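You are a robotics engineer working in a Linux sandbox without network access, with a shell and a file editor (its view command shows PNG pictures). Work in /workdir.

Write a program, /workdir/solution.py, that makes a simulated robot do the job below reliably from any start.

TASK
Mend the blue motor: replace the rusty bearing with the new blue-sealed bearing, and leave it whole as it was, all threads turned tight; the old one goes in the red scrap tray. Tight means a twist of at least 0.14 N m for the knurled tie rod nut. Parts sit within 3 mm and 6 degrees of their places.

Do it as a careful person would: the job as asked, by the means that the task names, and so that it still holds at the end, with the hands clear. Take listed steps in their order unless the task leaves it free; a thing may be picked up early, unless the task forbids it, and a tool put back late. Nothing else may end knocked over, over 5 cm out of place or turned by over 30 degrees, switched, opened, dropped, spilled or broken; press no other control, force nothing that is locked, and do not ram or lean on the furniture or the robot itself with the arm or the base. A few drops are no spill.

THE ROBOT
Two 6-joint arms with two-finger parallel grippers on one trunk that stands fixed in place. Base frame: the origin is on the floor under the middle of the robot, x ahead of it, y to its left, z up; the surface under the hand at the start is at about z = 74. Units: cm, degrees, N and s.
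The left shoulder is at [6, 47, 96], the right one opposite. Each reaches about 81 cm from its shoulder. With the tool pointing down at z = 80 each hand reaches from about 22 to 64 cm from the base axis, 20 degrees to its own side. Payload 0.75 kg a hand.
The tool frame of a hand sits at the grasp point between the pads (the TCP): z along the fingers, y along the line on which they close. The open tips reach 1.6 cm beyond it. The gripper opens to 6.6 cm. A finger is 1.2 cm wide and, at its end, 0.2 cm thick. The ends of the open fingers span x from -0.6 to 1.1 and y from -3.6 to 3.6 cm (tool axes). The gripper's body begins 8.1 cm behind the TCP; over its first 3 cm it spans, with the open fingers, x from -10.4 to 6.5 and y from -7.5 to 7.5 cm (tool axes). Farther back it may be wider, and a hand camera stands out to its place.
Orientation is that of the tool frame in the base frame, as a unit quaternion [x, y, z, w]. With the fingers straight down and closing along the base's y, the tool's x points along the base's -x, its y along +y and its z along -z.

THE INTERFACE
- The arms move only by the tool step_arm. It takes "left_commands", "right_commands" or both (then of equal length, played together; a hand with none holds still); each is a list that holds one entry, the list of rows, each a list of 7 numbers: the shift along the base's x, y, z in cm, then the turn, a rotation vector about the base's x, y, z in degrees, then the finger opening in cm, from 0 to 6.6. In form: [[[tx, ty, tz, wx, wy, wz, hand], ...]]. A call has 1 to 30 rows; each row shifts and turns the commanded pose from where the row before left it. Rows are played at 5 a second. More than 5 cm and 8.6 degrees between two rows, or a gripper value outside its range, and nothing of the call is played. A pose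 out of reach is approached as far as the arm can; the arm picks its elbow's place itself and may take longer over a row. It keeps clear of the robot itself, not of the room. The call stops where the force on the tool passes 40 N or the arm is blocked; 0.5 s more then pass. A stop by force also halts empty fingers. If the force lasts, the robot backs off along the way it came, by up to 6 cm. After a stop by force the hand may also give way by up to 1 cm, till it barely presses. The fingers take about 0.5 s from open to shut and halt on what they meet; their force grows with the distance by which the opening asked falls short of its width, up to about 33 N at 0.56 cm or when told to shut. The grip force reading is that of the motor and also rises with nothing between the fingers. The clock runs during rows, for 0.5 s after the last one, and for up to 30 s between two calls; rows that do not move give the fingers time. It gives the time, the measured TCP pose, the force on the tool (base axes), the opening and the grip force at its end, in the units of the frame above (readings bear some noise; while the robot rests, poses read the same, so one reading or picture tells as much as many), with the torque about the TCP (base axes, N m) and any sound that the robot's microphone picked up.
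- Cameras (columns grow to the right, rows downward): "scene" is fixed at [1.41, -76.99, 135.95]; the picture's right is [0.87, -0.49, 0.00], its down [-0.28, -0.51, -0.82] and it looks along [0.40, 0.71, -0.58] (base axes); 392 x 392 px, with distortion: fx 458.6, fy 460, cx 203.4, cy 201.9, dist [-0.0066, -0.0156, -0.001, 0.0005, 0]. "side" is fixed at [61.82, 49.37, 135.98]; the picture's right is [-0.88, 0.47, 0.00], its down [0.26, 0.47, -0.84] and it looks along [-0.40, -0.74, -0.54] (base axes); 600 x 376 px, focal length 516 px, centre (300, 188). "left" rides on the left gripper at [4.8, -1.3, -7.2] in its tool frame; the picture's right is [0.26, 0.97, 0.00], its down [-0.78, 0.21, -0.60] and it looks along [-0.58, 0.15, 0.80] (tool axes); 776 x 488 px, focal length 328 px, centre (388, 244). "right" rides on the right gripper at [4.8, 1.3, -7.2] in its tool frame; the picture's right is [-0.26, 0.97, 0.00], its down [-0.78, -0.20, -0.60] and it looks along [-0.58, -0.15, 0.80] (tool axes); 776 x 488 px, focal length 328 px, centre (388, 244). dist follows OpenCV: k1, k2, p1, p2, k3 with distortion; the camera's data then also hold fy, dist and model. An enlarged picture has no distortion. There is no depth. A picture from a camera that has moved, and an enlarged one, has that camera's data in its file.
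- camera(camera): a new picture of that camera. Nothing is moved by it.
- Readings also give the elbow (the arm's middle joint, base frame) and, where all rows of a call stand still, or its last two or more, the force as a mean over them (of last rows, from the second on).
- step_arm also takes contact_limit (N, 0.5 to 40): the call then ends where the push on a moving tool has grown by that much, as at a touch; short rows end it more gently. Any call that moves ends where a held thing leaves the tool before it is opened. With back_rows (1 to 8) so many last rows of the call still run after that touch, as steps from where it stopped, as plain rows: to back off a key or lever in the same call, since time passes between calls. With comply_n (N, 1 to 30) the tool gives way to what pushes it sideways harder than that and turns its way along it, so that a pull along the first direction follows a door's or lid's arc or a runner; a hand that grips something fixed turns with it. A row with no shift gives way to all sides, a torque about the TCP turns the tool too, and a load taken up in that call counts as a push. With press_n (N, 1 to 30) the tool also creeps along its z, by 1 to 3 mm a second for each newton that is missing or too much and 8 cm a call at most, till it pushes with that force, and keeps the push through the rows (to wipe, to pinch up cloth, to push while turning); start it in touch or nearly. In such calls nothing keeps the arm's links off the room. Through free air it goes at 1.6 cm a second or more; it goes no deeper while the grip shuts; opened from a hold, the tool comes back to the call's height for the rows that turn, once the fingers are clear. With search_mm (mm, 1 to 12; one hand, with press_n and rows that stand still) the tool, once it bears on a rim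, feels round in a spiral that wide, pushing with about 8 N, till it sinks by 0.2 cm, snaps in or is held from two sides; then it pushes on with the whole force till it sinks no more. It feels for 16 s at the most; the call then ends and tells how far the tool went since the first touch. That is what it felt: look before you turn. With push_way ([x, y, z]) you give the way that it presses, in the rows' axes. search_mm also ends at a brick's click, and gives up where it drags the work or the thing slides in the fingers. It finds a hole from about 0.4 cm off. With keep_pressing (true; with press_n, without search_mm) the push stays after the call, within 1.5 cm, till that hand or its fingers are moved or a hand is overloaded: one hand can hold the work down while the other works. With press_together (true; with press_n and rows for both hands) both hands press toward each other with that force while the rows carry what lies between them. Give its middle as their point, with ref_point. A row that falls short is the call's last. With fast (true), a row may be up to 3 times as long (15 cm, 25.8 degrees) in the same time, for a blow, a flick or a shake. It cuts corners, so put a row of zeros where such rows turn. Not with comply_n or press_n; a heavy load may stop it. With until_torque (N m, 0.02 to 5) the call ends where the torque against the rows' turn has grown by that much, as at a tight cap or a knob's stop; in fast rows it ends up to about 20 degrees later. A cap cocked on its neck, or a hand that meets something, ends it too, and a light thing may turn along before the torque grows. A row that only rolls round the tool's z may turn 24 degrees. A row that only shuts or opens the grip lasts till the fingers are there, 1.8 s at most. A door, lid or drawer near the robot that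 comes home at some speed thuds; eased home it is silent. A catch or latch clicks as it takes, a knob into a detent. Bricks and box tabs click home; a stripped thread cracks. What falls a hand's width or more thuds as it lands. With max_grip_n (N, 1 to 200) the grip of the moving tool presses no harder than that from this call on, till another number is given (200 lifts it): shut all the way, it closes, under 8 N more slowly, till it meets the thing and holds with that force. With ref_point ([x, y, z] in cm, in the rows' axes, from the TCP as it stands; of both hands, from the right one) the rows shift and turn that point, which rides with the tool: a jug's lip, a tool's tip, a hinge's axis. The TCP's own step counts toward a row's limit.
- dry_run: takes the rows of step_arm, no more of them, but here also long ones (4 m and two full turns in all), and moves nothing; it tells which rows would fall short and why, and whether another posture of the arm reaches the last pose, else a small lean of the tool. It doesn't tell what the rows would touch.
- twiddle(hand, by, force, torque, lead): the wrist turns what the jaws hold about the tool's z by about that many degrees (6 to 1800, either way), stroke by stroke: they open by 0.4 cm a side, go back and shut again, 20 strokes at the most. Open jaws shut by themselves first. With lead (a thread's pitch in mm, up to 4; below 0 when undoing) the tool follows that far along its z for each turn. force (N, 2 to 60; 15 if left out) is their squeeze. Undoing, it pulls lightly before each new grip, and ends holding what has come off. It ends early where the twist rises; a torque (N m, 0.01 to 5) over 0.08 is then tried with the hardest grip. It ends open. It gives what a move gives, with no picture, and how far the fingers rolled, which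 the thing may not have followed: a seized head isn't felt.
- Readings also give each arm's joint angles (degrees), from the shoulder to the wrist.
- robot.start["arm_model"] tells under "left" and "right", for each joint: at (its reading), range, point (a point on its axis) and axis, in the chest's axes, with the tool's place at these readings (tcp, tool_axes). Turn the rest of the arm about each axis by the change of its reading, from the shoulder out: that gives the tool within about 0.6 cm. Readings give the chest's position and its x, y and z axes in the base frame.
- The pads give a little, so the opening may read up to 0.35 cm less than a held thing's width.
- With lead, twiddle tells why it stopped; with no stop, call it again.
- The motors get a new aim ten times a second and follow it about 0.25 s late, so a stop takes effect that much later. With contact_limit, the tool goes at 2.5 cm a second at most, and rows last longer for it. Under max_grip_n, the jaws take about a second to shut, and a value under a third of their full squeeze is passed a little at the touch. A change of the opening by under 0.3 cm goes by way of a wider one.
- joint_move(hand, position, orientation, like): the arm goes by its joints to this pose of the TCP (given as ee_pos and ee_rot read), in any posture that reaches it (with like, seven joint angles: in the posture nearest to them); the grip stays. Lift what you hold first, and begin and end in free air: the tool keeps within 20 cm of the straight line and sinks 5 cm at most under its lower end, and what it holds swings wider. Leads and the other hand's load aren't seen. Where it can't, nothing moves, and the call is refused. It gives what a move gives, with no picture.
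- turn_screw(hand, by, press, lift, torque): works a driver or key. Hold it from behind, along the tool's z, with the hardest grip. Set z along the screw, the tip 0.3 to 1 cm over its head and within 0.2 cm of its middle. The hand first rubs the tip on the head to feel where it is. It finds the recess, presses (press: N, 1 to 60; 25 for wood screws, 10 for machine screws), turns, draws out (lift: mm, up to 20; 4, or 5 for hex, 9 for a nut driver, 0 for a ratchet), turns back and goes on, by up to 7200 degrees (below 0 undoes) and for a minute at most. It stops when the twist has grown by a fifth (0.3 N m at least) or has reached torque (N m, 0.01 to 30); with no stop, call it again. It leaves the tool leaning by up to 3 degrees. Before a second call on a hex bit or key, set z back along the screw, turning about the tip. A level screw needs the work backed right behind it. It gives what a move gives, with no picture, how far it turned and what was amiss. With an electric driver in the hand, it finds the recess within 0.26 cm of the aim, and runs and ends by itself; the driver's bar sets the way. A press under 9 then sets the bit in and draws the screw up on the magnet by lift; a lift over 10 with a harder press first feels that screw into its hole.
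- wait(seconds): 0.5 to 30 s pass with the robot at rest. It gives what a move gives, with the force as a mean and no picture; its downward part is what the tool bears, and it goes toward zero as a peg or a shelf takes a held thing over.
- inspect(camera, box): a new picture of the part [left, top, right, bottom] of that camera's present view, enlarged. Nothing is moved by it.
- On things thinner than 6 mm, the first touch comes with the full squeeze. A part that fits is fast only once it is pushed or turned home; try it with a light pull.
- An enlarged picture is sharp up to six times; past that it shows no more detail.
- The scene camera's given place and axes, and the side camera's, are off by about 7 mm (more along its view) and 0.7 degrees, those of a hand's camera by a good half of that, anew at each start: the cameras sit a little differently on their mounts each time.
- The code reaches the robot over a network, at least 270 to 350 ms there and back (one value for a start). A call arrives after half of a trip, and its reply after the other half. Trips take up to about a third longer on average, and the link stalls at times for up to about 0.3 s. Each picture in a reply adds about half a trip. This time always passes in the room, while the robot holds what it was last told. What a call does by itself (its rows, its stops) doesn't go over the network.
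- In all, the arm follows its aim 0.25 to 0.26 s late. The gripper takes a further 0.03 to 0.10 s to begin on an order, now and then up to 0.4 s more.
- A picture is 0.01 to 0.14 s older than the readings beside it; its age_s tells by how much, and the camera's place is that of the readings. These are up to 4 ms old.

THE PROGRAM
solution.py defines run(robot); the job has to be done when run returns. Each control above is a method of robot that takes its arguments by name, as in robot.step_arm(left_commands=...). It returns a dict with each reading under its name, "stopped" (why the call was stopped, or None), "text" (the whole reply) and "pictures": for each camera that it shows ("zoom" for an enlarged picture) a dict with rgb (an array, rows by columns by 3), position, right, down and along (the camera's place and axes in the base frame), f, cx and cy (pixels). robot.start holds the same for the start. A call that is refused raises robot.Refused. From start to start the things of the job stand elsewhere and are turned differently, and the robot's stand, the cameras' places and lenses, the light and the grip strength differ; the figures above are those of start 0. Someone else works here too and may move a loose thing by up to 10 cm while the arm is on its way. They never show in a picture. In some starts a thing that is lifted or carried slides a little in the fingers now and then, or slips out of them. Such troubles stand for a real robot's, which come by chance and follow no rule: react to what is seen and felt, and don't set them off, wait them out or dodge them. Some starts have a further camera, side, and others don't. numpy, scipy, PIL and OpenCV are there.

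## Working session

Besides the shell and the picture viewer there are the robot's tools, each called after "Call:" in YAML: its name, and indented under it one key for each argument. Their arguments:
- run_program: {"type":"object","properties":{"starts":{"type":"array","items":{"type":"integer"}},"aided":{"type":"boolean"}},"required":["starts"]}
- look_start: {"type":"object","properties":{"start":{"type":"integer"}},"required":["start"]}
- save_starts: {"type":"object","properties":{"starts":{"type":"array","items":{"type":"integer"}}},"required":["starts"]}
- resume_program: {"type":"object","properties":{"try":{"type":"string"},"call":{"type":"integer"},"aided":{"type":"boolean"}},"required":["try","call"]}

Start 0 reads:
clock: 0.0
left_ee_pos: [28.1, 6.67, 106.22]
left_ee_rot: [0.001, 1.0, 0.007, -0.003]
left_force: [0.2, 0.0, 0.4]
left_ft_torque: [0.0, 0.0, -0.01]
left_gripper_width: 6.56
left_gripper_force: 0.1
left_joint angles: [61.3, 21.8, 0.0, 59.4, 0.0, 99.7, 61.1]
left_elbow: [13.86, 32.36, 121.62]
right_ee_pos: [36.03, -21.15, 106.3]
right_ee_rot: [-0.002, 1.0, -0.005, -0.006]
right_force: [0.0, 0.1, 0.6]
right_ft_torque: [0.03, -0.03, 0.01]
right_gripper_width: 6.59
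right_gripper_force: 0.1
right_joint angles: [40.8, 7.8, 0.0, 79.6, 0.0, 93.6, 40.5]
right_elbow: [13.36, -40.4, 124.86]
chest position: [-0.01, -0.01, 95.99]
chest axes: [[1.0, 0.0004, 0.0], [-0.0004, 1.0, 0.0], [0.0, 0.0, 1.0]]
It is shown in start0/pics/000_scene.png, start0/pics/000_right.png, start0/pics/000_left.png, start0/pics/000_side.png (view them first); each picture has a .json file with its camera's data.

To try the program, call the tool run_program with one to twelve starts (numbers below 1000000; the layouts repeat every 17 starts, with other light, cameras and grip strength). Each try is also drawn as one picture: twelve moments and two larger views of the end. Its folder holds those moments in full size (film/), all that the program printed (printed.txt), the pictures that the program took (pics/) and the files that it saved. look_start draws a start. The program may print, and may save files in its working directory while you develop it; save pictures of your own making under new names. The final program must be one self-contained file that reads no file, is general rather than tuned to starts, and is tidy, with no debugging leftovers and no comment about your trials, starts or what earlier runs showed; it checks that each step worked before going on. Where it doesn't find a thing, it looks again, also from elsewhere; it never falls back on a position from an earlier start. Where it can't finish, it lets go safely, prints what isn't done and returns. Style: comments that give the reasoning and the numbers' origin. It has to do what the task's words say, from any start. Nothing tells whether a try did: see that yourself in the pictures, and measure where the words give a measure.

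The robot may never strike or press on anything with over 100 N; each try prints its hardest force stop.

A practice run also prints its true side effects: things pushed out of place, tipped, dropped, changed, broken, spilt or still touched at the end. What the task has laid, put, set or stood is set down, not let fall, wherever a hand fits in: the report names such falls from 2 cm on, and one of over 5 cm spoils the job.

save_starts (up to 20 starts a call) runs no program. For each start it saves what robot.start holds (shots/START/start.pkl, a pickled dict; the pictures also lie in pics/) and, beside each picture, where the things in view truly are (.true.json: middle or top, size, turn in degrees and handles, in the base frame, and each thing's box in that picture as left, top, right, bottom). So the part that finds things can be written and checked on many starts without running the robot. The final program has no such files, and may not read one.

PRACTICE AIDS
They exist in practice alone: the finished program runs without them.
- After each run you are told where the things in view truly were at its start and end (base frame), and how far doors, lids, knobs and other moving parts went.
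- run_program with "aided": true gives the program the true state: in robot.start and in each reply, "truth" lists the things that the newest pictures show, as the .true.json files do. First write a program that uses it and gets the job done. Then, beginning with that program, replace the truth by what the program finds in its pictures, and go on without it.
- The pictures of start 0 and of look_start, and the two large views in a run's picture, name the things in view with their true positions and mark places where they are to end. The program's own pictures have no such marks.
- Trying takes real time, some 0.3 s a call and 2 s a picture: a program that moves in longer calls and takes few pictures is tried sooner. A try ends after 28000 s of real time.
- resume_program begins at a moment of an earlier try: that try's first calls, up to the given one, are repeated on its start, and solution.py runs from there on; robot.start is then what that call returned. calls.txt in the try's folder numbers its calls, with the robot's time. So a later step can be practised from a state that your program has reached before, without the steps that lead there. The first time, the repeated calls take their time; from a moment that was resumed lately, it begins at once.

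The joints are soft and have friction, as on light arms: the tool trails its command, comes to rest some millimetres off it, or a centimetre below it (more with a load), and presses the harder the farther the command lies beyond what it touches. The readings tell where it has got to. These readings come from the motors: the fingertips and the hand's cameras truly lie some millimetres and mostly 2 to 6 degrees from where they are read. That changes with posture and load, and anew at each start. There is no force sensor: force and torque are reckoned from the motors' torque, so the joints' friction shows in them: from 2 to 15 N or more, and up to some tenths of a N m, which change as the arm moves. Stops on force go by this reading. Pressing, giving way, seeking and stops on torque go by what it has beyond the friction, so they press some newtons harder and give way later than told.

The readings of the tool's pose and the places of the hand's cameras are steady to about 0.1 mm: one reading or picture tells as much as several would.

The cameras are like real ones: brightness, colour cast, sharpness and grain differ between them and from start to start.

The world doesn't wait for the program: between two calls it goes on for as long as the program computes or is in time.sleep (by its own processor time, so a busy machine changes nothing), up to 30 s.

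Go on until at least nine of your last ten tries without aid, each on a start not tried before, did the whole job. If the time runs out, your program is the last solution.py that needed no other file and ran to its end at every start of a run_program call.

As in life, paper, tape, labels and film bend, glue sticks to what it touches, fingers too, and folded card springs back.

```bash
cd /workdir; ls -laR . | head -100; cat start0/pics/*.json; nproc; free -g; python3 -c "import cv2, numpy, scipy; print(cv2.__version__, numpy.__version__, scipy.__version__)"; python3 --version
```

```text
.:
total 16
drwxr-xr-x  4 agent agent 4096 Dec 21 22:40 .
drwxr-xr-x 22 root  root  4096 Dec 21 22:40 ..
drwxr-xr-x  2 agent agent 4096 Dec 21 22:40 pics
drwxr-xr-x  3 agent agent 4096 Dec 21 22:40 start0

./pics:
total 8
drwxr-xr-x 2 agent agent 4096 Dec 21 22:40 .
drwxr-xr-x 4 agent agent 4096 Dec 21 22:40 ..

./start0:
total 12
drwxr-xr-x 3 agent agent 4096 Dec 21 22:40 .
drwxr-xr-x 4 agent agent 4096 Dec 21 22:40 ..
drwxr-xr-x 2 agent agent 4096 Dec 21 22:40 pics

./start0/pics:
total 1444
drwxr-xr-x 2 agent agent   4096 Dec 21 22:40 .
drwxr-xr-x 3 agent agent   4096 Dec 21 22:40 ..
-rw-r--r-- 1 agent agent    194 Jan  1  1970 000_left.json
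-rw-r--r-- 1 agent agent 441005 Jan  1  1970 000_left.png
-rw-r--r-- 1 agent agent    199 Jan  1  1970 000_right.json
-rw-r--r-- 1 agent agent 481299 Jan  1  1970 000_right.png
-rw-r--r-- 1 agent agent    274 Jan  1  1970 000_scene.json
-rw-r--r-- 1 agent agent 222079 Jan  1  1970 000_scene.png
-rw-r--r-- 1 agent agent    193 Jan  1  1970 000_side.json
-rw-r--r-- 1 agent agent 302641 Jan  1  1970 000_side.png
{"position": [23.3, 5.22, 113.51], "right": [-0.2552, 0.9668, 0.0148], "down": [0.7799, 0.1968, 0.5942], "along": [0.5715, 0.1631, -0.8042], "f": 328.4, "cx": 388.0, "cy": 244.0, "age_s": 0.117}{"position": [31.24, -19.81, 113.67], "right": [0.2512, 0.9678, -0.0143], "down": [0.7833, -0.1945, 0.5904], "along": [0.5686, -0.1595, -0.8069], "f": 328.4, "cx": 388.0, "cy": 244.0, "age_s": 0.121}{"position": [1.41, -76.99, 135.95], "right": [0.8736, -0.4866, 0.0], "down": [-0.2814, -0.5052, -0.8158], "along": [0.397, 0.7127, -0.5783], "f": 458.6, "cx": 203.4, "cy": 201.9, "fy": 460.0, "dist": [-0.0066, -0.0156, -0.001, 0.0005, 0], "model": "radial", "age_s": 0.109}{"position": [61.82, 49.37, 135.98], "right": [-0.88, 0.4749, 0.0], "down": [0.255, 0.4725, -0.8437], "along": [-0.4006, -0.7425, -0.5369], "f": 516.5, "cx": 300.0, "cy": 188.0, "age_s": 0.129}2
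               total        used        free      shared  buff/cache   available
Mem:               3           0           3           0           0           3
Swap:              0           0           0
4.12.0 2.3.5 1.16.1
Python 3.13.15
```

View /workdir/start0/pics/000_scene.png

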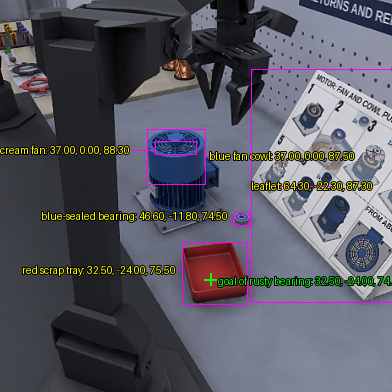

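View /workdir/start0/pics/000_right.png

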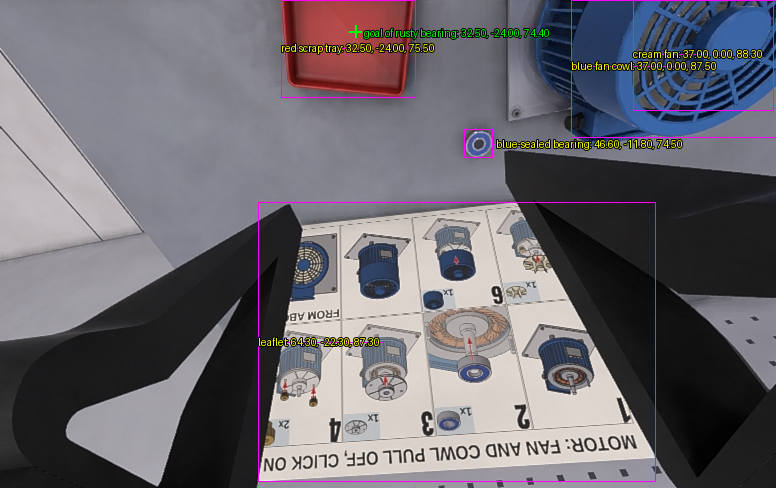

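View /workdir/start0/pics/000_left.png

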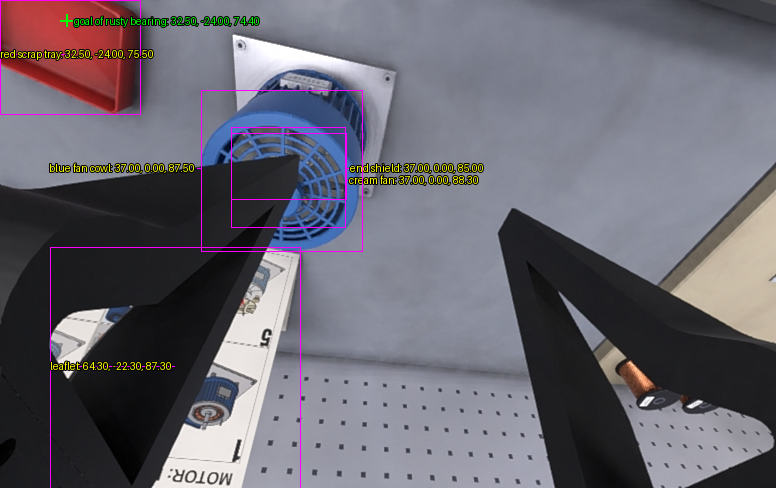

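View /workdir/start0/pics/000_side.png

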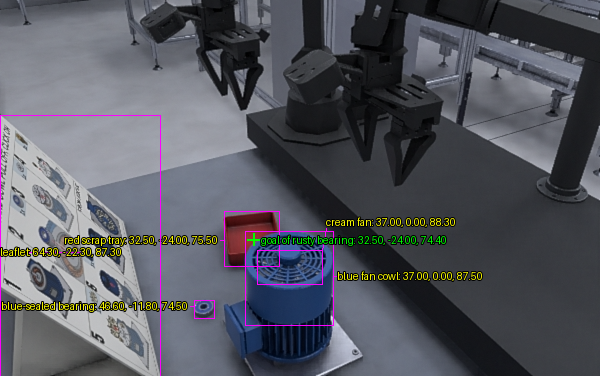

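Call:
save_starts:
  starts: [0,1,2,3,4,5,6,7,8,9,10,11,12,13,14,15,16]

```text
shots/0: start.pkl, pics/000_scene.true.json, pics/000_right.true.json, pics/000_left.true.json, pics/000_side.true.json
shots/1: start.pkl, pics/000_scene.true.json, pics/000_right.true.json, pics/000_left.true.json, pics/000_side.true.json
shots/2: start.pkl, pics/000_scene.true.json, pics/000_right.true.json, pics/000_left.true.json, pics/000_side.true.json
shots/3: start.pkl, pics/000_scene.true.json, pics/000_right.true.json, pics/000_left.true.json, pics/000_side.true.json
shots/4: start.pkl, pics/000_scene.true.json, pics/000_right.true.json, pics/000_left.true.json, pics/000_side.true.json
shots/5: start.pkl, pics/000_scene.true.json, pics/000_right.true.json, pics/000_left.true.json, pics/000_side.true.json
shots/6: start.pkl, pics/000_scene.true.json, pics/000_right.true.json, pics/000_left.true.json, pics/000_side.true.json
shots/7: start.pkl, pics/000_scene.true.json, pics/000_right.true.json, pics/000_left.true.json, pics/000_side.true.json
shots/8: start.pkl, pics/000_scene.true.json, pics/000_right.true.json, pics/000_left.true.json, pics/000_side.true.json
shots/9: start.pkl, pics/000_scene.true.json, pics/000_right.true.json, pics/000_left.true.json, pics/000_side.true.json
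shots/10: start.pkl, pics/000_scene.true.json, pics/000_right.true.json, pics/000_left.true.json, pics/000_side.true.json
shots/11: start.pkl, pics/000_scene.true.json, pics/000_right.true.json, pics/000_left.true.json, pics/000_side.true.json
shots/12: start.pkl, pics/000_scene.true.json, pics/000_right.true.json, pics/000_left.true.json, pics/000_side.true.json
shots/13: start.pkl, pics/000_scene.true.json, pics/000_right.true.json, pics/000_left.true.json, pics/000_side.true.json
shots/14: start.pkl, pics/000_scene.true.json, pics/000_right.true.json, pics/000_left.true.json, pics/000_side.true.json
shots/15: start.pkl, pics/000_scene.true.json, pics/000_right.true.json, pics/000_left.true.json, pics/000_side.true.json
shots/16: start.pkl, pics/000_scene.true.json, pics/000_right.true.json, pics/000_left.true.json, pics/000_side.true.json
```

```bash
cd /workdir; ls -R shots | head -40; cat shots/0/pics/*.true.json; python3 -c "
import pickle
d=pickle.load(open('shots/0/start.pkl','rb'))
for k,v in d.items():
    if k!='pictures': print(k, repr(v))
"
```

```text
shots:
0
1
10
11
12
13
14
15
16
2
3
4
5
6
7
8
9

shots/0:
pics
start.pkl

shots/0/pics:
000_left.json
000_left.png
000_left.true.json
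000_right.json
000_right.png
000_right.true.json
000_scene.json
000_scene.png
000_scene.true.json
000_side.json
000_side.png
000_side.true.json

shots/1:
pics
start.pkl
{"time_s": 0.0, "things": [{"name": "blue-sealed bearing", "centre": [46.6, -11.8, 74.5], "size": [3.1, 3.1, 1.0], "yaw": -38.0, "tilt": 0, "foot_top_z": [74.0, 75.0]}, {"name": "end shield", "centre": [37.0, 0.0, 85.0], "size": [11.0, 11.0, 2.0], "yaw": -90.0, "tilt": 0, "foot_top_z": [84.0, 86.0], "box": [231, 133, 346, 199]}, {"name": "cream fan", "centre": [37.0, 0.0, 88.3], "size": [9.4, 9.4, 2.7], "yaw": -90.0, "tilt": 0, "foot_top_z": [86.9, 89.6], "box": [231, 127, 345, 227]}, {"name": "blue fan cowl", "centre": [37.0, 0.0, 87.5], "size": [12.3, 12.3, 7.8], "yaw": -90.0, "tilt": 0, "foot_top_z": [83.6, 91.4], "box": [201, 90, 362, 251]}, {"name": "scrap", "top": [32.5, -24.0, 74.4], "size": [11.4, 9.4], "yaw": 73.0}, {"name": "red scrap tray", "centre": [32.5, -24.0, 75.5], "size": [12.0, 10.0, 3.0], "yaw": 73.0, "tilt": 0, "foot_top_z": [74.0, 77.0], "box": [0, 0, 140, 114]}, {"name": "leaflet", "centre": [64.3, -22.3, 87.3], "size": [42.0, 19.3, 26.5], "yaw": -95.0, "tilt": 0, "foot_top_z": [74.0, 100.5], "box": [50, 247, 300, 488]}]}{"time_s": 0.0, "things": [{"name": "blue-sealed bearing", "centre": [46.6, -11.8, 74.5], "size": [3.1, 3.1, 1.0], "yaw": -38.0, "tilt": 0, "foot_top_z": [74.0, 75.0], "box": [464, 129, 492, 157]}, {"name": "end shield", "centre": [37.0, 0.0, 85.0], "size": [11.0, 11.0, 2.0], "yaw": -90.0, "tilt": 0, "foot_top_z": [84.0, 86.0]}, {"name": "cream fan", "centre": [37.0, 0.0, 88.3], "size": [9.4, 9.4, 2.7], "yaw": -90.0, "tilt": 0, "foot_top_z": [86.9, 89.6], "box": [633, 0, 773, 110]}, {"name": "blue fan cowl", "centre": [37.0, 0.0, 87.5], "size": [12.3, 12.3, 7.8], "yaw":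 -90.0, "tilt": 0, "foot_top_z": [83.6, 91.4], "box": [571, 0, 776, 137]}, {"name": "scrap", "top": [32.5, -24.0, 74.4], "size": [11.4, 9.4], "yaw": 73.0}, {"name": "red scrap tray", "centre": [32.5, -24.0, 75.5], "size": [12.0, 10.0, 3.0], "yaw": 73.0, "tilt": 0, "foot_top_z": [74.0, 77.0], "box": [281, 0, 415, 97]}, {"name": "leaflet", "centre": [64.3, -22.3, 87.3], "size": [42.0, 19.3, 26.5], "yaw": -95.0, "tilt": 0, "foot_top_z": [74.0, 100.5], "box": [258, 202, 655, 481]}]}{"time_s": 0.0, "things": [{"name": "blue-sealed bearing", "centre": [46.6, -11.8, 74.5], "size": [3.1, 3.1, 1.0], "yaw": -38.0, "tilt": 0, "foot_top_z": [74.0, 75.0], "box": [234, 212, 249, 225]}, {"name": "end shield", "centre": [37.0, 0.0, 85.0], "size": [11.0, 11.0, 2.0], "yaw": -90.0, "tilt": 0, "foot_top_z": [84.0, 86.0]}, {"name": "cream fan", "centre": [37.0, 0.0, 88.3], "size": [9.4, 9.4, 2.7], "yaw": -90.0, "tilt": 0, "foot_top_z": [86.9, 89.6], "box": [155, 141, 196, 154]}, {"name": "blue fan cowl", "centre": [37.0, 0.0, 87.5], "size": [12.3, 12.3, 7.8], "yaw": -90.0, "tilt": 0, "foot_top_z": [83.6, 91.4], "box": [147, 129, 205, 184]}, {"name": "scrap", "top": [32.5, -24.0, 74.4], "size": [11.4, 9.4], "yaw": 73.0}, {"name": "red scrap tray", "centre": [32.5, -24.0, 75.5], "size": [12.0, 10.0, 3.0], "yaw": 73.0, "tilt": 0, "foot_top_z": [74.0, 77.0], "box": [182, 242, 247, 304]}, {"name": "leaflet", "centre": [64.3, -22.3, 87.3], "size": [42.0, 19.3, 26.5], "yaw": -95.0, "tilt": 0, "foot_top_z": [74.0, 100.5], "box": [251, 69, 409, 302]}]}{"time_s": 0.0, "things": [{"name": "blue-sealed bearing", "centre": [46.6, -11.8, 74.5], "size": [3.1, 3.1, 1.0], "yaw": -38.0, "tilt": 0, "foot_top_z": [74.0, 75.0], "box": [194, 300, 214, 318]}, {"name": "end shield", "centre": [37.0, 0.0, 85.0], "size":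 [11.0, 11.0, 2.0], "yaw": -90.0, "tilt": 0, "foot_top_z": [84.0, 86.0]}, {"name": "cream fan", "centre": [37.0, 0.0, 88.3], "size": [9.4, 9.4, 2.7], "yaw": -90.0, "tilt": 0, "foot_top_z": [86.9, 89.6], "box": [257, 250, 322, 284]}, {"name": "blue fan cowl", "centre": [37.0, 0.0, 87.5], "size": [12.3, 12.3, 7.8], "yaw": -90.0, "tilt": 0, "foot_top_z": [83.6, 91.4], "box": [245, 231, 333, 325]}, {"name": "scrap", "top": [32.5, -24.0, 74.4], "size": [11.4, 9.4], "yaw": 73.0}, {"name": "red scrap tray", "centre": [32.5, -24.0, 75.5], "size": [12.0, 10.0, 3.0], "yaw": 73.0, "tilt": 0, "foot_top_z": [74.0, 77.0], "box": [224, 211, 279, 266]}, {"name": "leaflet", "centre": [64.3, -22.3, 87.3], "size": [42.0, 19.3, 26.5], "yaw": -95.0, "tilt": 0, "foot_top_z": [74.0, 100.5], "box": [0, 115, 160, 376]}]}stopped None
text 'clock: 0.0\nleft_ee_pos: [28.1, 6.67, 106.22]\nleft_ee_rot: [0.001, 1.0, 0.007, -0.003]\nleft_force: [0.2, 0.0, 0.4]\nleft_ft_torque: [0.0, 0.0, -0.01]\nleft_gripper_width: 6.56\nleft_gripper_force: 0.1\nleft_joint angles: [61.3, 21.8, 0.0, 59.4, 0.0, 99.7, 61.1]\nleft_elbow: [13.86, 32.36, 121.62]\nright_ee_pos: [36.03, -21.15, 106.3]\nright_ee_rot: [-0.002, 1.0, -0.005, -0.006]\nright_force: [0.0, 0.1, 0.6]\nright_ft_torque: [0.03, -0.03, 0.01]\nright_gripper_width: 6.59\nright_gripper_force: 0.1\nright_joint angles: [40.8, 7.8, 0.0, 79.6, 0.0, 93.6, 40.5]\nright_elbow: [13.36, -40.4, 124.86]\nchest position: [-0.01, -0.01, 95.99]\nchest axes: [[1.0, 0.0004, 0.0], [-0.0004, 1.0, 0.0], [0.0, 0.0, 1.0]]'
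clock 0.0
left_ee_pos [28.1, 6.67, 106.22]
left_ee_rot [0.001, 1.0, 0.007, -0.003]
left_force [0.2, 0.0, 0.4]
left_ft_torque [0.0, 0.0, -0.01]
left_gripper_width 6.56
left_gripper_force 0.1
left_joint angles [61.3, 21.8, 0.0, 59.4, 0.0, 99.7, 61.1]
left_elbow [13.86, 32.36, 121.62]
right_ee_pos [36.03, -21.15, 106.3]
right_ee_rot [-0.002, 1.0, -0.005, -0.006]
right_force [0.0, 0.1, 0.6]
right_ft_torque [0.03, -0.03, 0.01]
right_gripper_width 6.59
right_gripper_force 0.1
right_joint angles [40.8, 7.8, 0.0, 79.6, 0.0, 93.6, 40.5]
right_elbow [13.36, -40.4, 124.86]
chest position [-0.01, -0.01, 95.99]
chest axes [[1.0, 0.0004, 0.0], [-0.0004, 1.0, 0.0], [0.0, 0.0, 1.0]]
arm_model {'left': {'at': [61.31, 21.81, 0.0, 59.44, 0.01, 99.69, 61.12], 'range': [[-175.0, 175.0], [-104.0, 70.0], [0.0, 0.0], [2.0, 178.0], [-175.0, 175.0], [-105.0, 126.0], [-175.0, 175.0]], 'point': [[6.0, 47.0, -4.8], [6.0, 47.0, 0.0], [6.0, 47.0, 0.0], [14.01, 32.37, 25.64], [23.49, 15.03, 28.68], [28.24, 6.36, 30.2], [28.16, 6.51, 19.73]], 'axis': [[0.0, 0.0, -1.0], [0.8772, 0.4801, 0.0], [0.0, 0.0, 0.0], [0.8772, 0.4801, 0.0], [-0.4745, 0.867, -0.1521], [0.8773, 0.48, -0.0002], [0.008, -0.0143, 0.9999]], 'slides': [False, False, False, False, False, False, False], 'tcp': [28.09, 6.65, 10.23], 'tool_axes': [[-1.0, 0.0024, 0.0073], [0.0025, 0.9999, 0.0143], [-0.0072, 0.0143, -0.9999]]}, 'right': {'at': [40.76, 7.8, 0.0, 79.61, -0.02, 93.55, 40.53], 'range': [[-175.0, 175.0], [-104.0, 70.0], [0.0, 0.0], [2.0, 178.0], [-175.0, 175.0], [-105.0, 126.0], [-175.0, 175.0]], 'point': [[6.0, -47.0, -4.81], [6.0, -47.0, 0.0], [6.0, -47.0, 0.0], [13.55, -40.49, 28.91], [28.68, -27.45, 29.82], [36.25, -20.92, 30.27], [36.12, -21.04, 19.8]], 'axis': [[0.0, 0.0, 1.0], [-0.6529, 0.7574, 0.0], [0.0, 0.0, 0.0], [-0.6529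, 0.7574, 0.0], [0.7566, 0.6523, 0.0452], [-0.6529, 0.7574, -0.0003], [-0.0125, -0.0112, -0.9999]], 'slides': [False, False, False, False, False, False, False], 'tcp': [36.01, -21.15, 10.3], 'tool_axes': [[-0.9999, -0.0032, 0.0118], [-0.0034, 0.9999, -0.0111], [-0.0117, -0.0112, -0.9999]]}}
```

```bash
cd /workdir; python3 -c "
import pickle, json, glob
for s in range(17):
    d=pickle.load(open(f'shots/{s}/start.pkl','rb'))
    th={}
    for f in glob.glob(f'shots/{s}/pics/*.true.json'):
        for t in json.load(open(f))['things']:
            th[t['name']]=t
    print('==',s, list(d['pictures'].keys()), d['left_ee_pos'], d['right_ee_pos'], d['chest position'])
    for n,t in th.items():
        if n in('scrap',): continue
        print('   ',n,t.get('centre',t.get('top')),t['size'],t['yaw'])
"
python3 - <<'E'
import cv2, numpy as np
ims=[cv2.imread(f'/workdir/shots/{s}/pics/000_scene.png') for s in range(17)]
ims+= [np.zeros_like(ims[0])]*3
print([i.shape for i in ims])
cv2.imwrite('/workdir/pics/scenes.png',np.vstack([np.hstack(ims[i*5:i*5+5]) for i in range(4)]))
E
```

```text
== 0 ['scene', 'right', 'left', 'side'] [28.1, 6.67, 106.22] [36.03, -21.15, 106.3] [-0.01, -0.01, 95.99]
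    blue-sealed bearing [46.6, -11.8, 74.5] [3.1, 3.1, 1.0] -38.0
    end shield [37.0, 0.0, 85.0] [11.0, 11.0, 2.0] -90.0
    cream fan [37.0, 0.0, 88.3] [9.4, 9.4, 2.7] -90.0
    blue fan cowl [37.0, 0.0, 87.5] [12.3, 12.3, 7.8] -90.0
    red scrap tray [32.5, -24.0, 75.5] [12.0, 10.0, 3.0] 73.0
    leaflet [64.3, -22.3, 87.3] [42.0, 19.3, 26.5] -95.0
== 1 ['scene', 'right', 'left', 'side'] [28.73, 20.61, 112.7] [28.3, -5.44, 106.21] [0.0, -0.01, 96.0]
    blue-sealed bearing [41.8, -0.6, 74.5] [3.1, 3.1, 1.0] 129.0
    knurled tie rod nut [42.0, 10.5, 85.6] [2.1, 2.1, 2.1] -90.0
    cream fan [42.0, 15.0, 88.3] [9.4, 9.4, 2.7] -90.0
    blue fan cowl [42.0, 15.0, 87.5] [12.3, 12.3, 7.8] -90.0
    red scrap tray [35.5, -13.6, 75.5] [12.0, 10.0, 3.0] -121.0
== 2 ['scene', 'right', 'left', 'side'] [30.47, 18.02, 110.11] [28.52, -4.44, 106.23] [-0.0, -0.01, 96.0]
    blue-sealed bearing [38.3, 0.1, 74.5] [3.1, 3.1, 1.0] 3.0
    end shield [37.0, 15.0, 85.0] [11.0, 11.0, 2.0] -90.0
    knurled tie rod nut [37.0, 10.5, 85.6] [2.1, 2.1, 2.1] -90.0
    cream fan [37.0, 15.0, 88.3] [9.4, 9.4, 2.7] -90.0
    blue fan cowl [37.0, 15.0, 87.5] [12.3, 12.3, 7.8] -90.0
    red scrap tray [33.8, -16.3, 75.5] [12.0, 10.0, 3.0] -65.0
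== 3 ['scene', 'right', 'left', 'side'] [27.84, 7.65, 106.25] [31.69, -15.43, 106.33] [0.01, -0.0, 95.99]
    blue-sealed bearing [28.6, -4.4, 74.5] [3.1, 3.1, 1.0] -165.0
    cream fan [42.0, 0.0, 88.3] [9.4, 9.4, 2.7] -90.0
    blue fan cowl [42.0, 0.0, 87.5] [12.3, 12.3, 7.8] -90.0
    red scrap tray [32.2, -21.1, 75.5] [12.0, 10.0, 3.0] -104.0
== 4 ['scene', 'right', 'left', 'side'] [31.2, 16.6, 106.29] [27.31, -9.32, 109.12] [0.0, -0.01, 95.99]
    blue-sealed bearing [36.7, -2.2, 74.5] [3.1, 3.1, 1.0] -157.0
    cream fan [47.0, 10.0, 88.3] [9.4, 9.4, 2.7] -90.0
    blue fan cowl [47.0, 10.0, 87.5] [12.3, 12.3, 7.8] -90.0
    red scrap tray [50.3, -20.9, 75.5] [12.0, 10.0, 3.0] -116.0
== 5 ['scene', 'right', 'left', 'side'] [36.01, 21.25, 106.28] [27.81, -7.61, 109.67] [-0.0, 0.0, 96.01]
    blue-sealed bearing [30.8, -3.1, 74.5] [3.1, 3.1, 1.0] 103.0
    end shield [37.0, 10.0, 85.0] [11.0, 11.0, 2.0] -90.0
    knurled tie rod nut [37.0, 5.5, 85.6] [2.1, 2.1, 2.1] -90.0
    cream fan [37.0, 10.0, 88.3] [9.4, 9.4, 2.7] -90.0
    blue fan cowl [37.0, 10.0, 87.5] [12.3, 12.3, 7.8] -90.0
    red scrap tray [33.7, -24.9, 75.5] [12.0, 10.0, 3.0] -69.0
    leaflet [65.5, -3.4, 87.3] [42.0, 19.3, 26.5] -80.0
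== 6 ['scene', 'right', 'left', 'side'] [26.13, 12.53, 111.39] [27.08, -9.96, 106.29] [-0.0, -0.0, 95.99]
    blue-sealed bearing [34.1, -11.3, 74.5] [3.1, 3.1, 1.0] 104.0
    knurled tie rod nut [42.0, 5.5, 85.6] [2.1, 2.1, 2.1] -90.0
    cream fan [42.0, 10.0, 88.3] [9.4, 9.4, 2.7] -90.0
    blue fan cowl [42.0, 10.0, 87.5] [12.3, 12.3, 7.8] -90.0
    red scrap tray [40.6, -24.7, 75.5] [12.0, 10.0, 3.0] -94.0
    leaflet [63.4, -10.4, 87.3] [42.0, 19.3, 26.5] -87.0
== 7 ['scene', 'right', 'left', 'side'] [31.64, 15.69, 106.34] [27.12, -9.92, 106.27] [-0.01, -0.0, 96.02]
    blue-sealed bearing [44.3, -5.2, 74.5] [3.1, 3.1, 1.0] 143.0
    end shield [37.0, 10.0, 85.0] [11.0, 11.0, 2.0] -90.0
    knurled tie rod nut [37.0, 5.5, 85.6] [2.1, 2.1, 2.1] -90.0
    cream fan [37.0, 10.0, 88.3] [9.4, 9.4, 2.7] -90.0
    blue fan cowl [37.0, 10.0, 87.5] [12.3, 12.3, 7.8] -90.0
    red scrap tray [39.4, -21.9, 75.5] [12.0, 10.0, 3.0] -124.0
    leaflet [62.5, -17.4, 87.3] [42.0, 19.3, 26.5] -98.0
== 8 ['scene', 'right', 'left', 'side'] [28.6, 20.89, 111.48] [27.22, -9.51, 106.31] [-0.01, -0.0, 96.01]
    blue-sealed bearing [24.7, 2.3, 74.5] [3.1, 3.1, 1.0] 5.0
    end shield [37.0, 10.0, 85.0] [11.0, 11.0, 2.0] -90.0
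    knurled tie rod nut [37.0, 5.5, 85.6] [2.1, 2.1, 2.1] -90.0
    cream fan [37.0, 10.0, 88.3] [9.4, 9.4, 2.7] -90.0
    blue fan cowl [37.0, 10.0, 87.5] [12.3, 12.3, 7.8] -90.0
    red scrap tray [33.6, -11.6, 75.5] [12.0, 10.0, 3.0] 55.0
    leaflet [62.5, -22.9, 87.3] [42.0, 19.3, 26.5] -101.0
== 9 ['scene', 'right', 'left', 'side'] [30.58, 73.82, 108.65] [27.64, -8.09, 106.3] [0.01, 0.0, 96.0]
    blue-sealed bearing [43.5, -6.8, 74.5] [3.1, 3.1, 1.0] 105.0
    cream fan [47.0, 10.0, 88.3] [9.4, 9.4, 2.7] -90.0
    blue fan cowl [47.0, 10.0, 87.5] [12.3, 12.3, 7.8] -90.0
    red scrap tray [31.6, -17.0, 75.5] [12.0, 10.0, 3.0] -102.0
    red bus ring [35.0, 96.0, 76.8] [15.0, 12.0, 2.9] -90.0
    blue bus ring [51.0, 96.0, 76.8] [15.0, 12.0, 2.9] -90.0
== 10 ['scene', 'right', 'left', 'side'] [35.84, 21.49, 106.3] [27.81, -7.75, 109.03] [-0.0, 0.01, 95.99]
    blue-sealed bearing [29.2, 12.2, 74.5] [3.1, 3.1, 1.0] -115.0
    end shield [42.0, 5.0, 85.0] [11.0, 11.0, 2.0] -90.0
    knurled tie rod nut [42.0, 0.5, 85.6] [2.1, 2.1, 2.1] -90.0
    cream fan [42.0, 5.0, 88.3] [9.4, 9.4, 2.7] -90.0
    blue fan cowl [42.0, 5.0, 87.5] [12.3, 12.3, 7.8] -90.0
    red scrap tray [36.8, -26.5, 75.5] [12.0, 10.0, 3.0] -123.0
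== 11 ['scene', 'right', 'left', 'side'] [31.41, 16.26, 106.27] [27.63, -8.34, 106.25] [0.0, -0.01, 96.0]
    blue-sealed bearing [25.2, 0.1, 74.5] [3.1, 3.1, 1.0] -40.0
    end shield [42.0, 10.0, 85.0] [11.0, 11.0, 2.0] -90.0
    cream fan [42.0, 10.0, 88.3] [9.4, 9.4, 2.7] -90.0
    blue fan cowl [42.0, 10.0, 87.5] [12.3, 12.3, 7.8] -90.0
    red scrap tray [34.5, -13.2, 75.5] [12.0, 10.0, 3.0] 58.0
== 12 ['scene', 'right', 'left', 'side'] [27.11, 9.97, 111.26] [31.9, -15.12, 106.28] [-0.0, 0.01, 96.0]
    blue-sealed bearing [57.5, 11.8, 74.5] [3.1, 3.1, 1.0] 58.0
    cream fan [42.0, 5.0, 88.3] [9.4, 9.4, 2.7] -90.0
    blue fan cowl [42.0, 5.0, 87.5] [12.3, 12.3, 7.8] -90.0
    red scrap tray [32.0, -25.2, 75.5] [12.0, 10.0, 3.0] -99.0
== 13 ['scene', 'right', 'left', 'side'] [28.76, 20.67, 110.7] [28.29, -5.5, 106.22] [-0.01, 0.0, 96.0]
    blue-sealed bearing [46.0, 2.0, 74.5] [3.1, 3.1, 1.0] -57.0
    cream fan [42.0, 15.0, 88.3] [9.4, 9.4, 2.7] -90.0
    blue fan cowl [42.0, 15.0, 87.5] [12.3, 12.3, 7.8] -90.0
    red scrap tray [36.8, -9.5, 75.5] [12.0, 10.0, 3.0] 22.0
    leaflet [62.1, -20.3, 87.3] [42.0, 19.3, 26.5] -83.0
== 14 ['scene', 'right', 'left', 'side'] [31.57, 27.53, 116.25] [28.89, -0.13, 106.19] [0.01, 0.01, 96.0]
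    blue-sealed bearing [24.0, 21.0, 74.5] [3.1, 3.1, 1.0] -1.0
    end shield [37.0, 15.0, 85.0] [11.0, 11.0, 2.0] -90.0
    knurled tie rod nut [37.0, 10.5, 85.6] [2.1, 2.1, 2.1] -90.0
    cream fan [37.0, 15.0, 88.3] [9.4, 9.4, 2.7] -90.0
    blue fan cowl [37.0, 15.0, 87.5] [12.3, 12.3, 7.8] -90.0
    red scrap tray [33.1, -8.4, 75.5] [12.0, 10.0, 3.0] 162.0
    leaflet [64.2, -11.3, 87.3] [42.0, 19.3, 26.5] -75.0
== 15 ['scene', 'right', 'left', 'side'] [27.59, 8.63, 106.26] [27.33, -9.24, 106.26] [-0.0, 0.0, 96.0]
    blue-sealed bearing [27.5, -11.4, 74.5] [3.1, 3.1, 1.0] 151.0
    knurled tie rod nut [37.0, 9.5, 85.6] [2.1, 2.1, 2.1] -90.0
    cream fan [37.0, 5.0, 88.3] [9.4, 9.4, 2.7] -90.0
    blue fan cowl [37.0, 5.0, 87.5] [12.3, 12.3, 7.8] -90.0
    red scrap tray [38.7, -13.5, 75.5] [12.0, 10.0, 3.0] 82.0
== 16 ['scene', 'right', 'left', 'side'] [30.94, 17.04, 106.33] [27.89, -7.22, 106.21] [0.0, 0.01, 95.98]
    blue-sealed bearing [41.0, -4.0, 74.5] [3.1, 3.1, 1.0] 106.0
    cream fan [47.0, 10.0, 88.3] [9.4, 9.4, 2.7] -90.0
    blue fan cowl [47.0, 10.0, 87.5] [12.3, 12.3, 7.8] -90.0
    red scrap tray [41.3, -16.7, 75.5] [12.0, 10.0, 3.0] 167.0
[(392, 392, 3), (392, 392, 3), (392, 392, 3), (392, 392, 3), (392, 392, 3), (392, 392, 3), (392, 392, 3), (392, 392, 3), (392, 392, 3), (392, 392, 3), (392, 392, 3), (392, 392, 3), (392, 392, 3), (392, 392, 3), (392, 392, 3), (392, 392, 3), (392, 392, 3), (392, 392, 3), (392, 392, 3), (392, 392, 3)]
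```

View /workdir/pics/scenes.png

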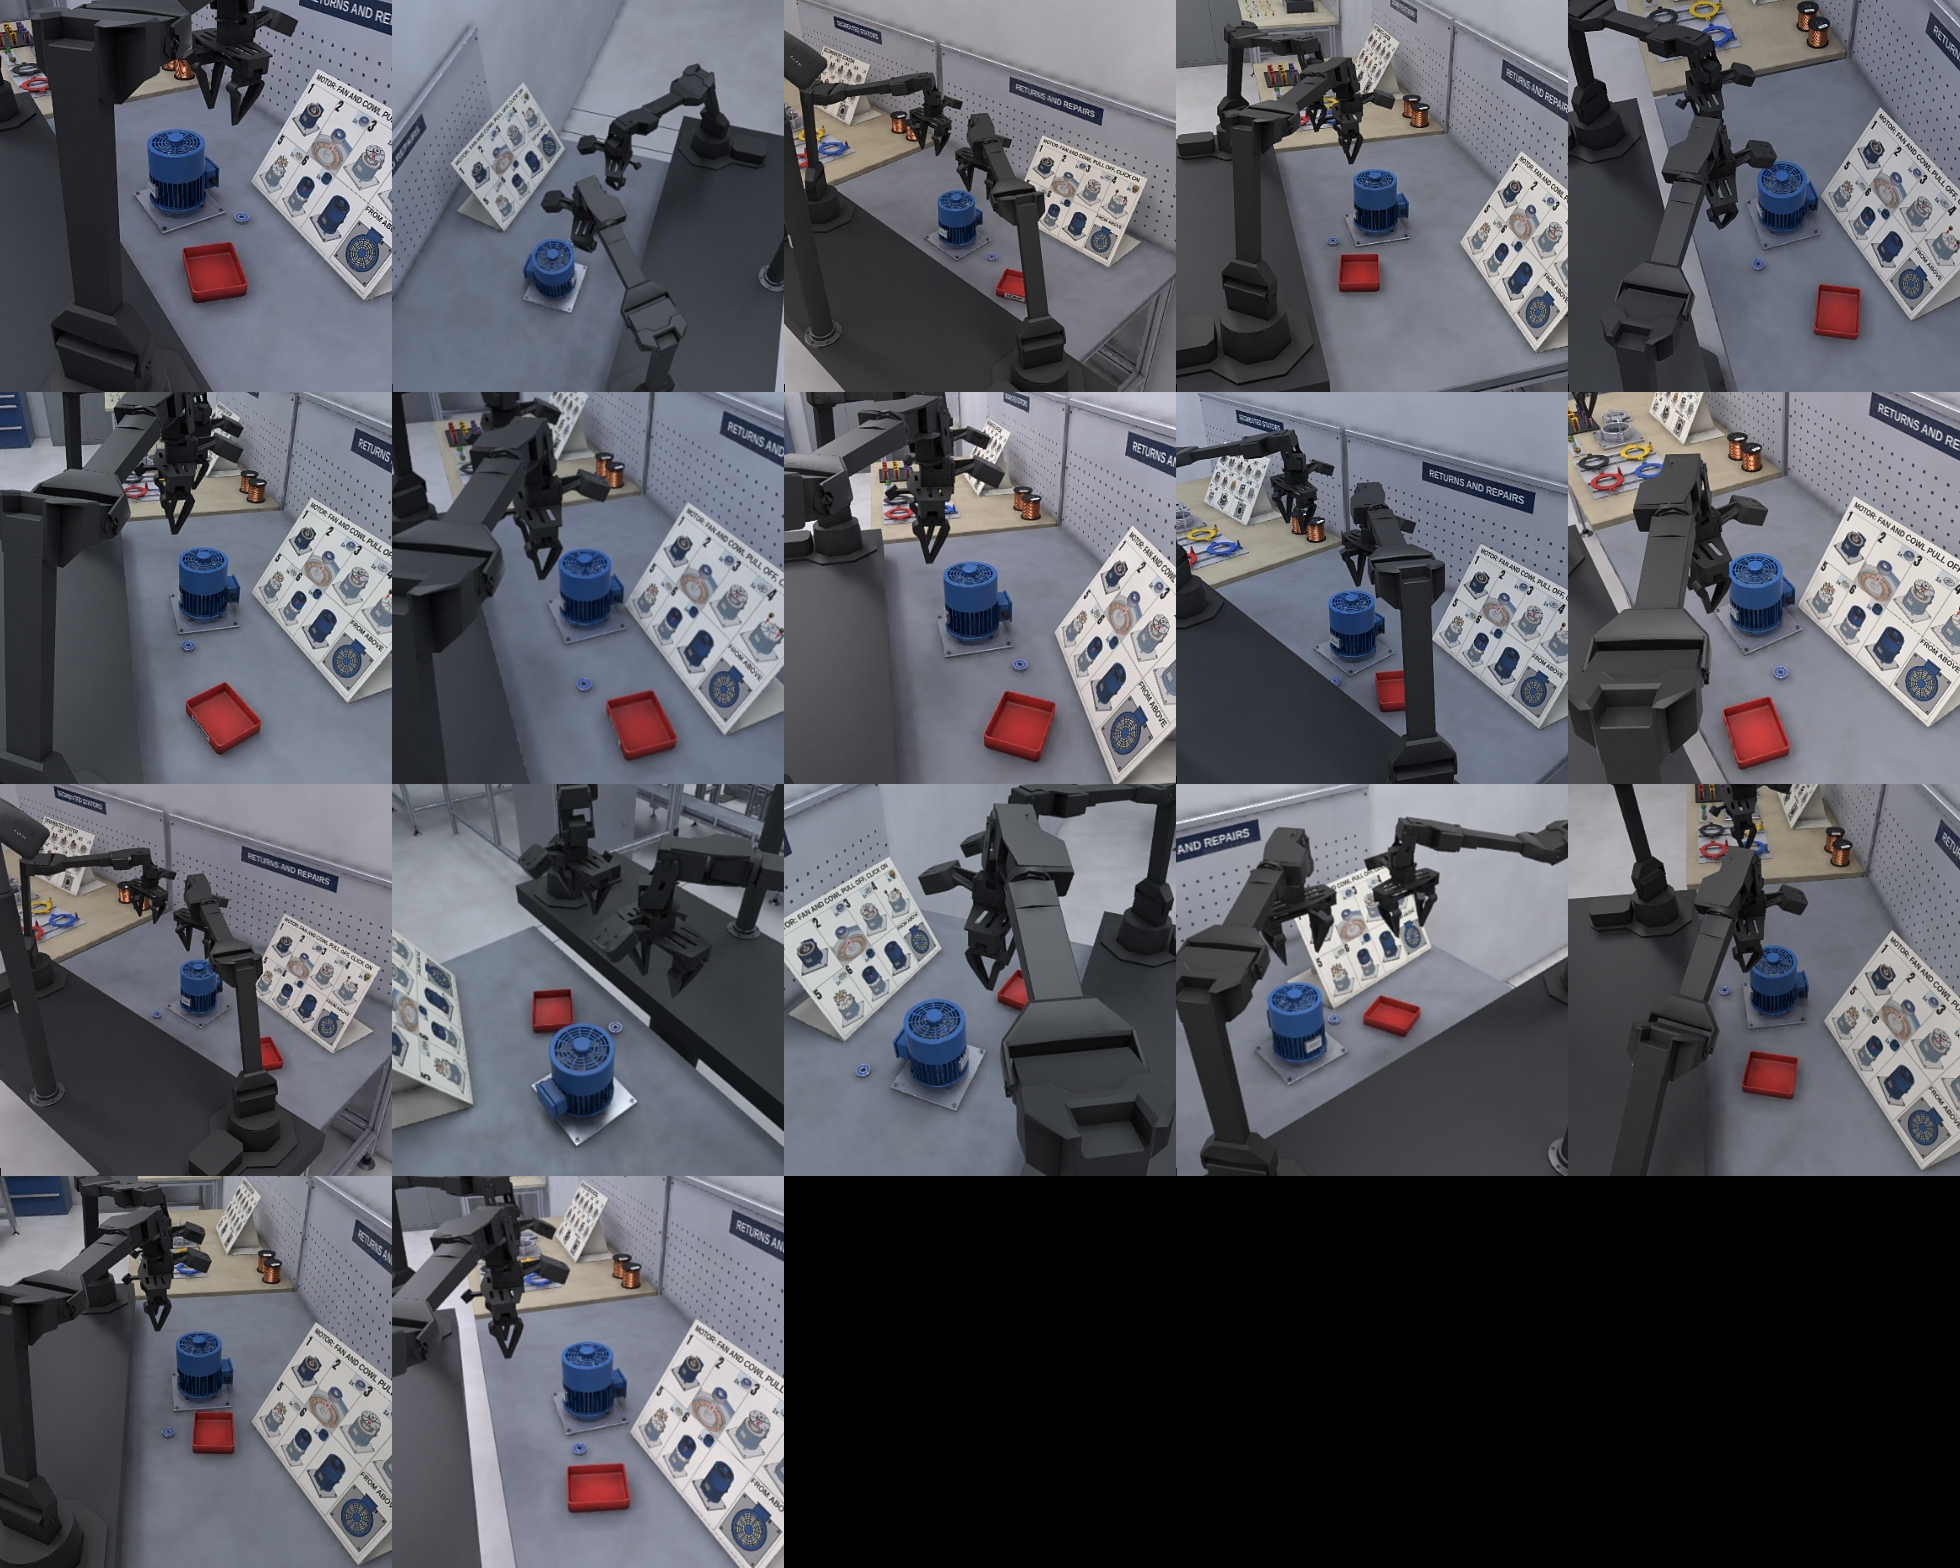

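```bash
cd /workdir; cat > solution.py <<'E'
import numpy as np
def run(robot):
    print(robot.start.get('truth'))
    r=robot.inspect(camera='right', box=[258,200,660,485])
    print(r['text'])
    print({k:(v if k!='rgb' else v.shape) for k,v in r['pictures']['zoom'].items()})
    r=robot.inspect(camera='right', box=[420,290,620,440])
    r=robot.inspect(camera='right', box=[260,290,460,440])
    r=robot.inspect(camera='right', box=[400,200,580,330])
    r=robot.inspect(camera='scene', box=[140,120,230,230])
    r=robot.inspect(camera='side', box=[220,220,370,376])
    r=robot.inspect(camera='scene', box=[250,60,392,300])
    r=robot.inspect(camera='left', box=[190,20,400,260])
    r=robot.step_arm(right_commands=[[[0,0,0,0,0,0,6.6]]*2])
    print(r['text']); print(r.keys()); print(r['pictures'].keys())
    print(r.get('truth'))
    print([m for m in dir(robot) if not m.startswith('_')])
E
```

```text
(no output)
```

Call:
run_program:
  starts: [0]
  aided: true

```text
start 0: the program ran to its end; ended at 6 s after 9 calls; force stops 0; side effects: none; picture: runs/002_start0/film.png
truly, at the start (base frame, cm): blue-sealed bearing middle [46.6, -11.8, 74.5], turned -38.0 degrees; end shield middle [37.0, 0.0, 85.0], turned -90.0 degrees; cream fan middle [37.0, 0.0, 88.3], turned -90.0 degrees; blue fan cowl middle [37.0, 0.0, 87.5], turned -90.0 degrees; scrap top [32.5, -24.0, 74.4], turned 73.0 degrees; red scrap tray middle [32.5, -24.0, 75.5], turned 73.0 degrees; leaflet middle [64.3, -22.3, 87.3], turned -95.0 degrees
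truly, at the end (base frame, cm): blue-sealed bearing middle [46.6, -11.8, 74.5], turned -38.0 degrees; end shield middle [37.0, 0.0, 85.0], turned -90.0 degrees; knurled tie rod nut middle [37.0, -4.5, 85.6], turned -90.0 degrees; cream fan middle [37.0, 0.0, 88.3], turned -90.0 degrees; blue fan cowl middle [37.0, 0.0, 87.5], turned -90.0 degrees; scrap top [32.5, -24.0, 74.4], turned 73.0 degrees; red scrap tray middle [32.5, -24.0, 75.5], turned 73.0 degrees; leaflet middle [64.3, -22.3, 87.3], turned -95.0 degrees
), 'along': array([ 0.5686, -0.1597, -0.8069]), 'f': 562.4, 'cx': 266.4, 'cy': 75.3, 'age_s': 0.127, 'rgb': (488, 776, 3)}
clock: 5.6
left_ee_pos: [28.1, 6.66, 106.26]
left_ee_rot: [0.001, 1.0, 0.007, -0.003]
left_force: [-1.7, 2.7, -1.5]
left_mean force: [-1.31, 2.9, -1.96]
left_ft_torque: [-0.19, -0.02, -0.04]
left_gripper_width: 6.56
left_gripper_force: 0.1
left_joint angles: [61.3, 21.8, 0.0, 59.3, 0.0, 99.8, 61.1]
left_elbow: [13.86, 32.36, 121.62]
right_ee_pos: [36.01, -21.18, 106.29]
right_ee_rot: [-0.002, 1.0, -0.006, -0.006]
right_force: [1.4, 0.4, 0.4]
right_mean force: [0.85, 0.67, 0.58]
right_ft_torque: [0.06, 0.0, 0.01]
right_gripper_width: 6.59
right_gripper_force: 0.1
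right_joint angles: [40.8, 7.8, 0.0, 79.7, 0.0, 93.6, 40.5]
right_elbow: [13.55, -40.47, 124.97]
right joints allow a turn about the tool's z of: [130.0, -210.0]
chest position: [-0.01, -0.01, 95.99]
chest axes: [[1.0, 0.0, 0.0], [0.0, 1.0, 0.0], [0.0, 0.0, 1.0]]
dict_keys(['stopped', 'text', 'clock', 'left_ee_pos', 'left_ee_rot', 'left_force', 'left_mean force', 'left_ft_torque', 'left_gripper_width', 'left_gripper_force', 'left_joint angles', 'left_elbow', 'right_ee_pos', 'right_ee_rot', 'right_force', 'right_mean force', 'right_ft_torque', 'right_gripper_width', 'right_gripper_force', 'right_joint angles', 'right_elbow', "right joints allow a turn about the tool's z of", 'chest position', 'chest axes', 'truth', 'pictures'])
dict_keys([])
[{'name': 'blue-sealed bearing', 'centre': [46.6, -11.8, 74.5], 'size': [3.1, 3.1, 1.0], 'yaw': -38.0, 'tilt': 0, 'foot_top_z': [74.0, 75.0]}, {'name': 'end shield', 'centre': [37.0, 0.0, 85.0], 'size': [11.0, 11.0, 2.0], 'yaw': -90.0, 'tilt': 0, 'foot_top_z': [84.0, 86.0]}, {'name': 'knurled tie rod nut', 'centre': [37.0, -4.5, 85.6], 'size': [2.1, 2.1, 2.1], 'yaw': -90.0, 'tilt': 0, 'foot_top_z': [84.6, 86.7]}, {'name': 'cream fan', 'centre': [37.0, 0.0, 88.3], 'size': [9.4, 9.4, 2.7], 'yaw': -90.0, 'tilt': 0, 'foot_top_z': [86.9, 89.6]}, {'name': 'blue fan cowl', 'centre': [37.0, 0.0, 87.5], 'size': [12.3, 12.3, 7.8], 'yaw': -90.0, 'tilt': 0, 'foot_top_z': [83.6, 91.4]}, {'name': 'scrap', 'top': [32.5, -24.0, 74.4], 'size': [11.4, 9.4], 'yaw': 73.0}, {'name': 'red scrap tray', 'centre': [32.5, -24.0, 75.5], 'size': [12.0, 10.0, 3.0], 'yaw': 73.0, 'tilt': 0, 'foot_top_z': [74.0, 77.0]}, {'name': 'leaflet', 'centre': [64.3, -22.3, 87.3], 'size': [42.0, 19.3, 26.5], 'yaw': -95.0, 'tilt': 0, 'foot_top_z': [74.0, 100.5]}]
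['Refused', 'start']
```

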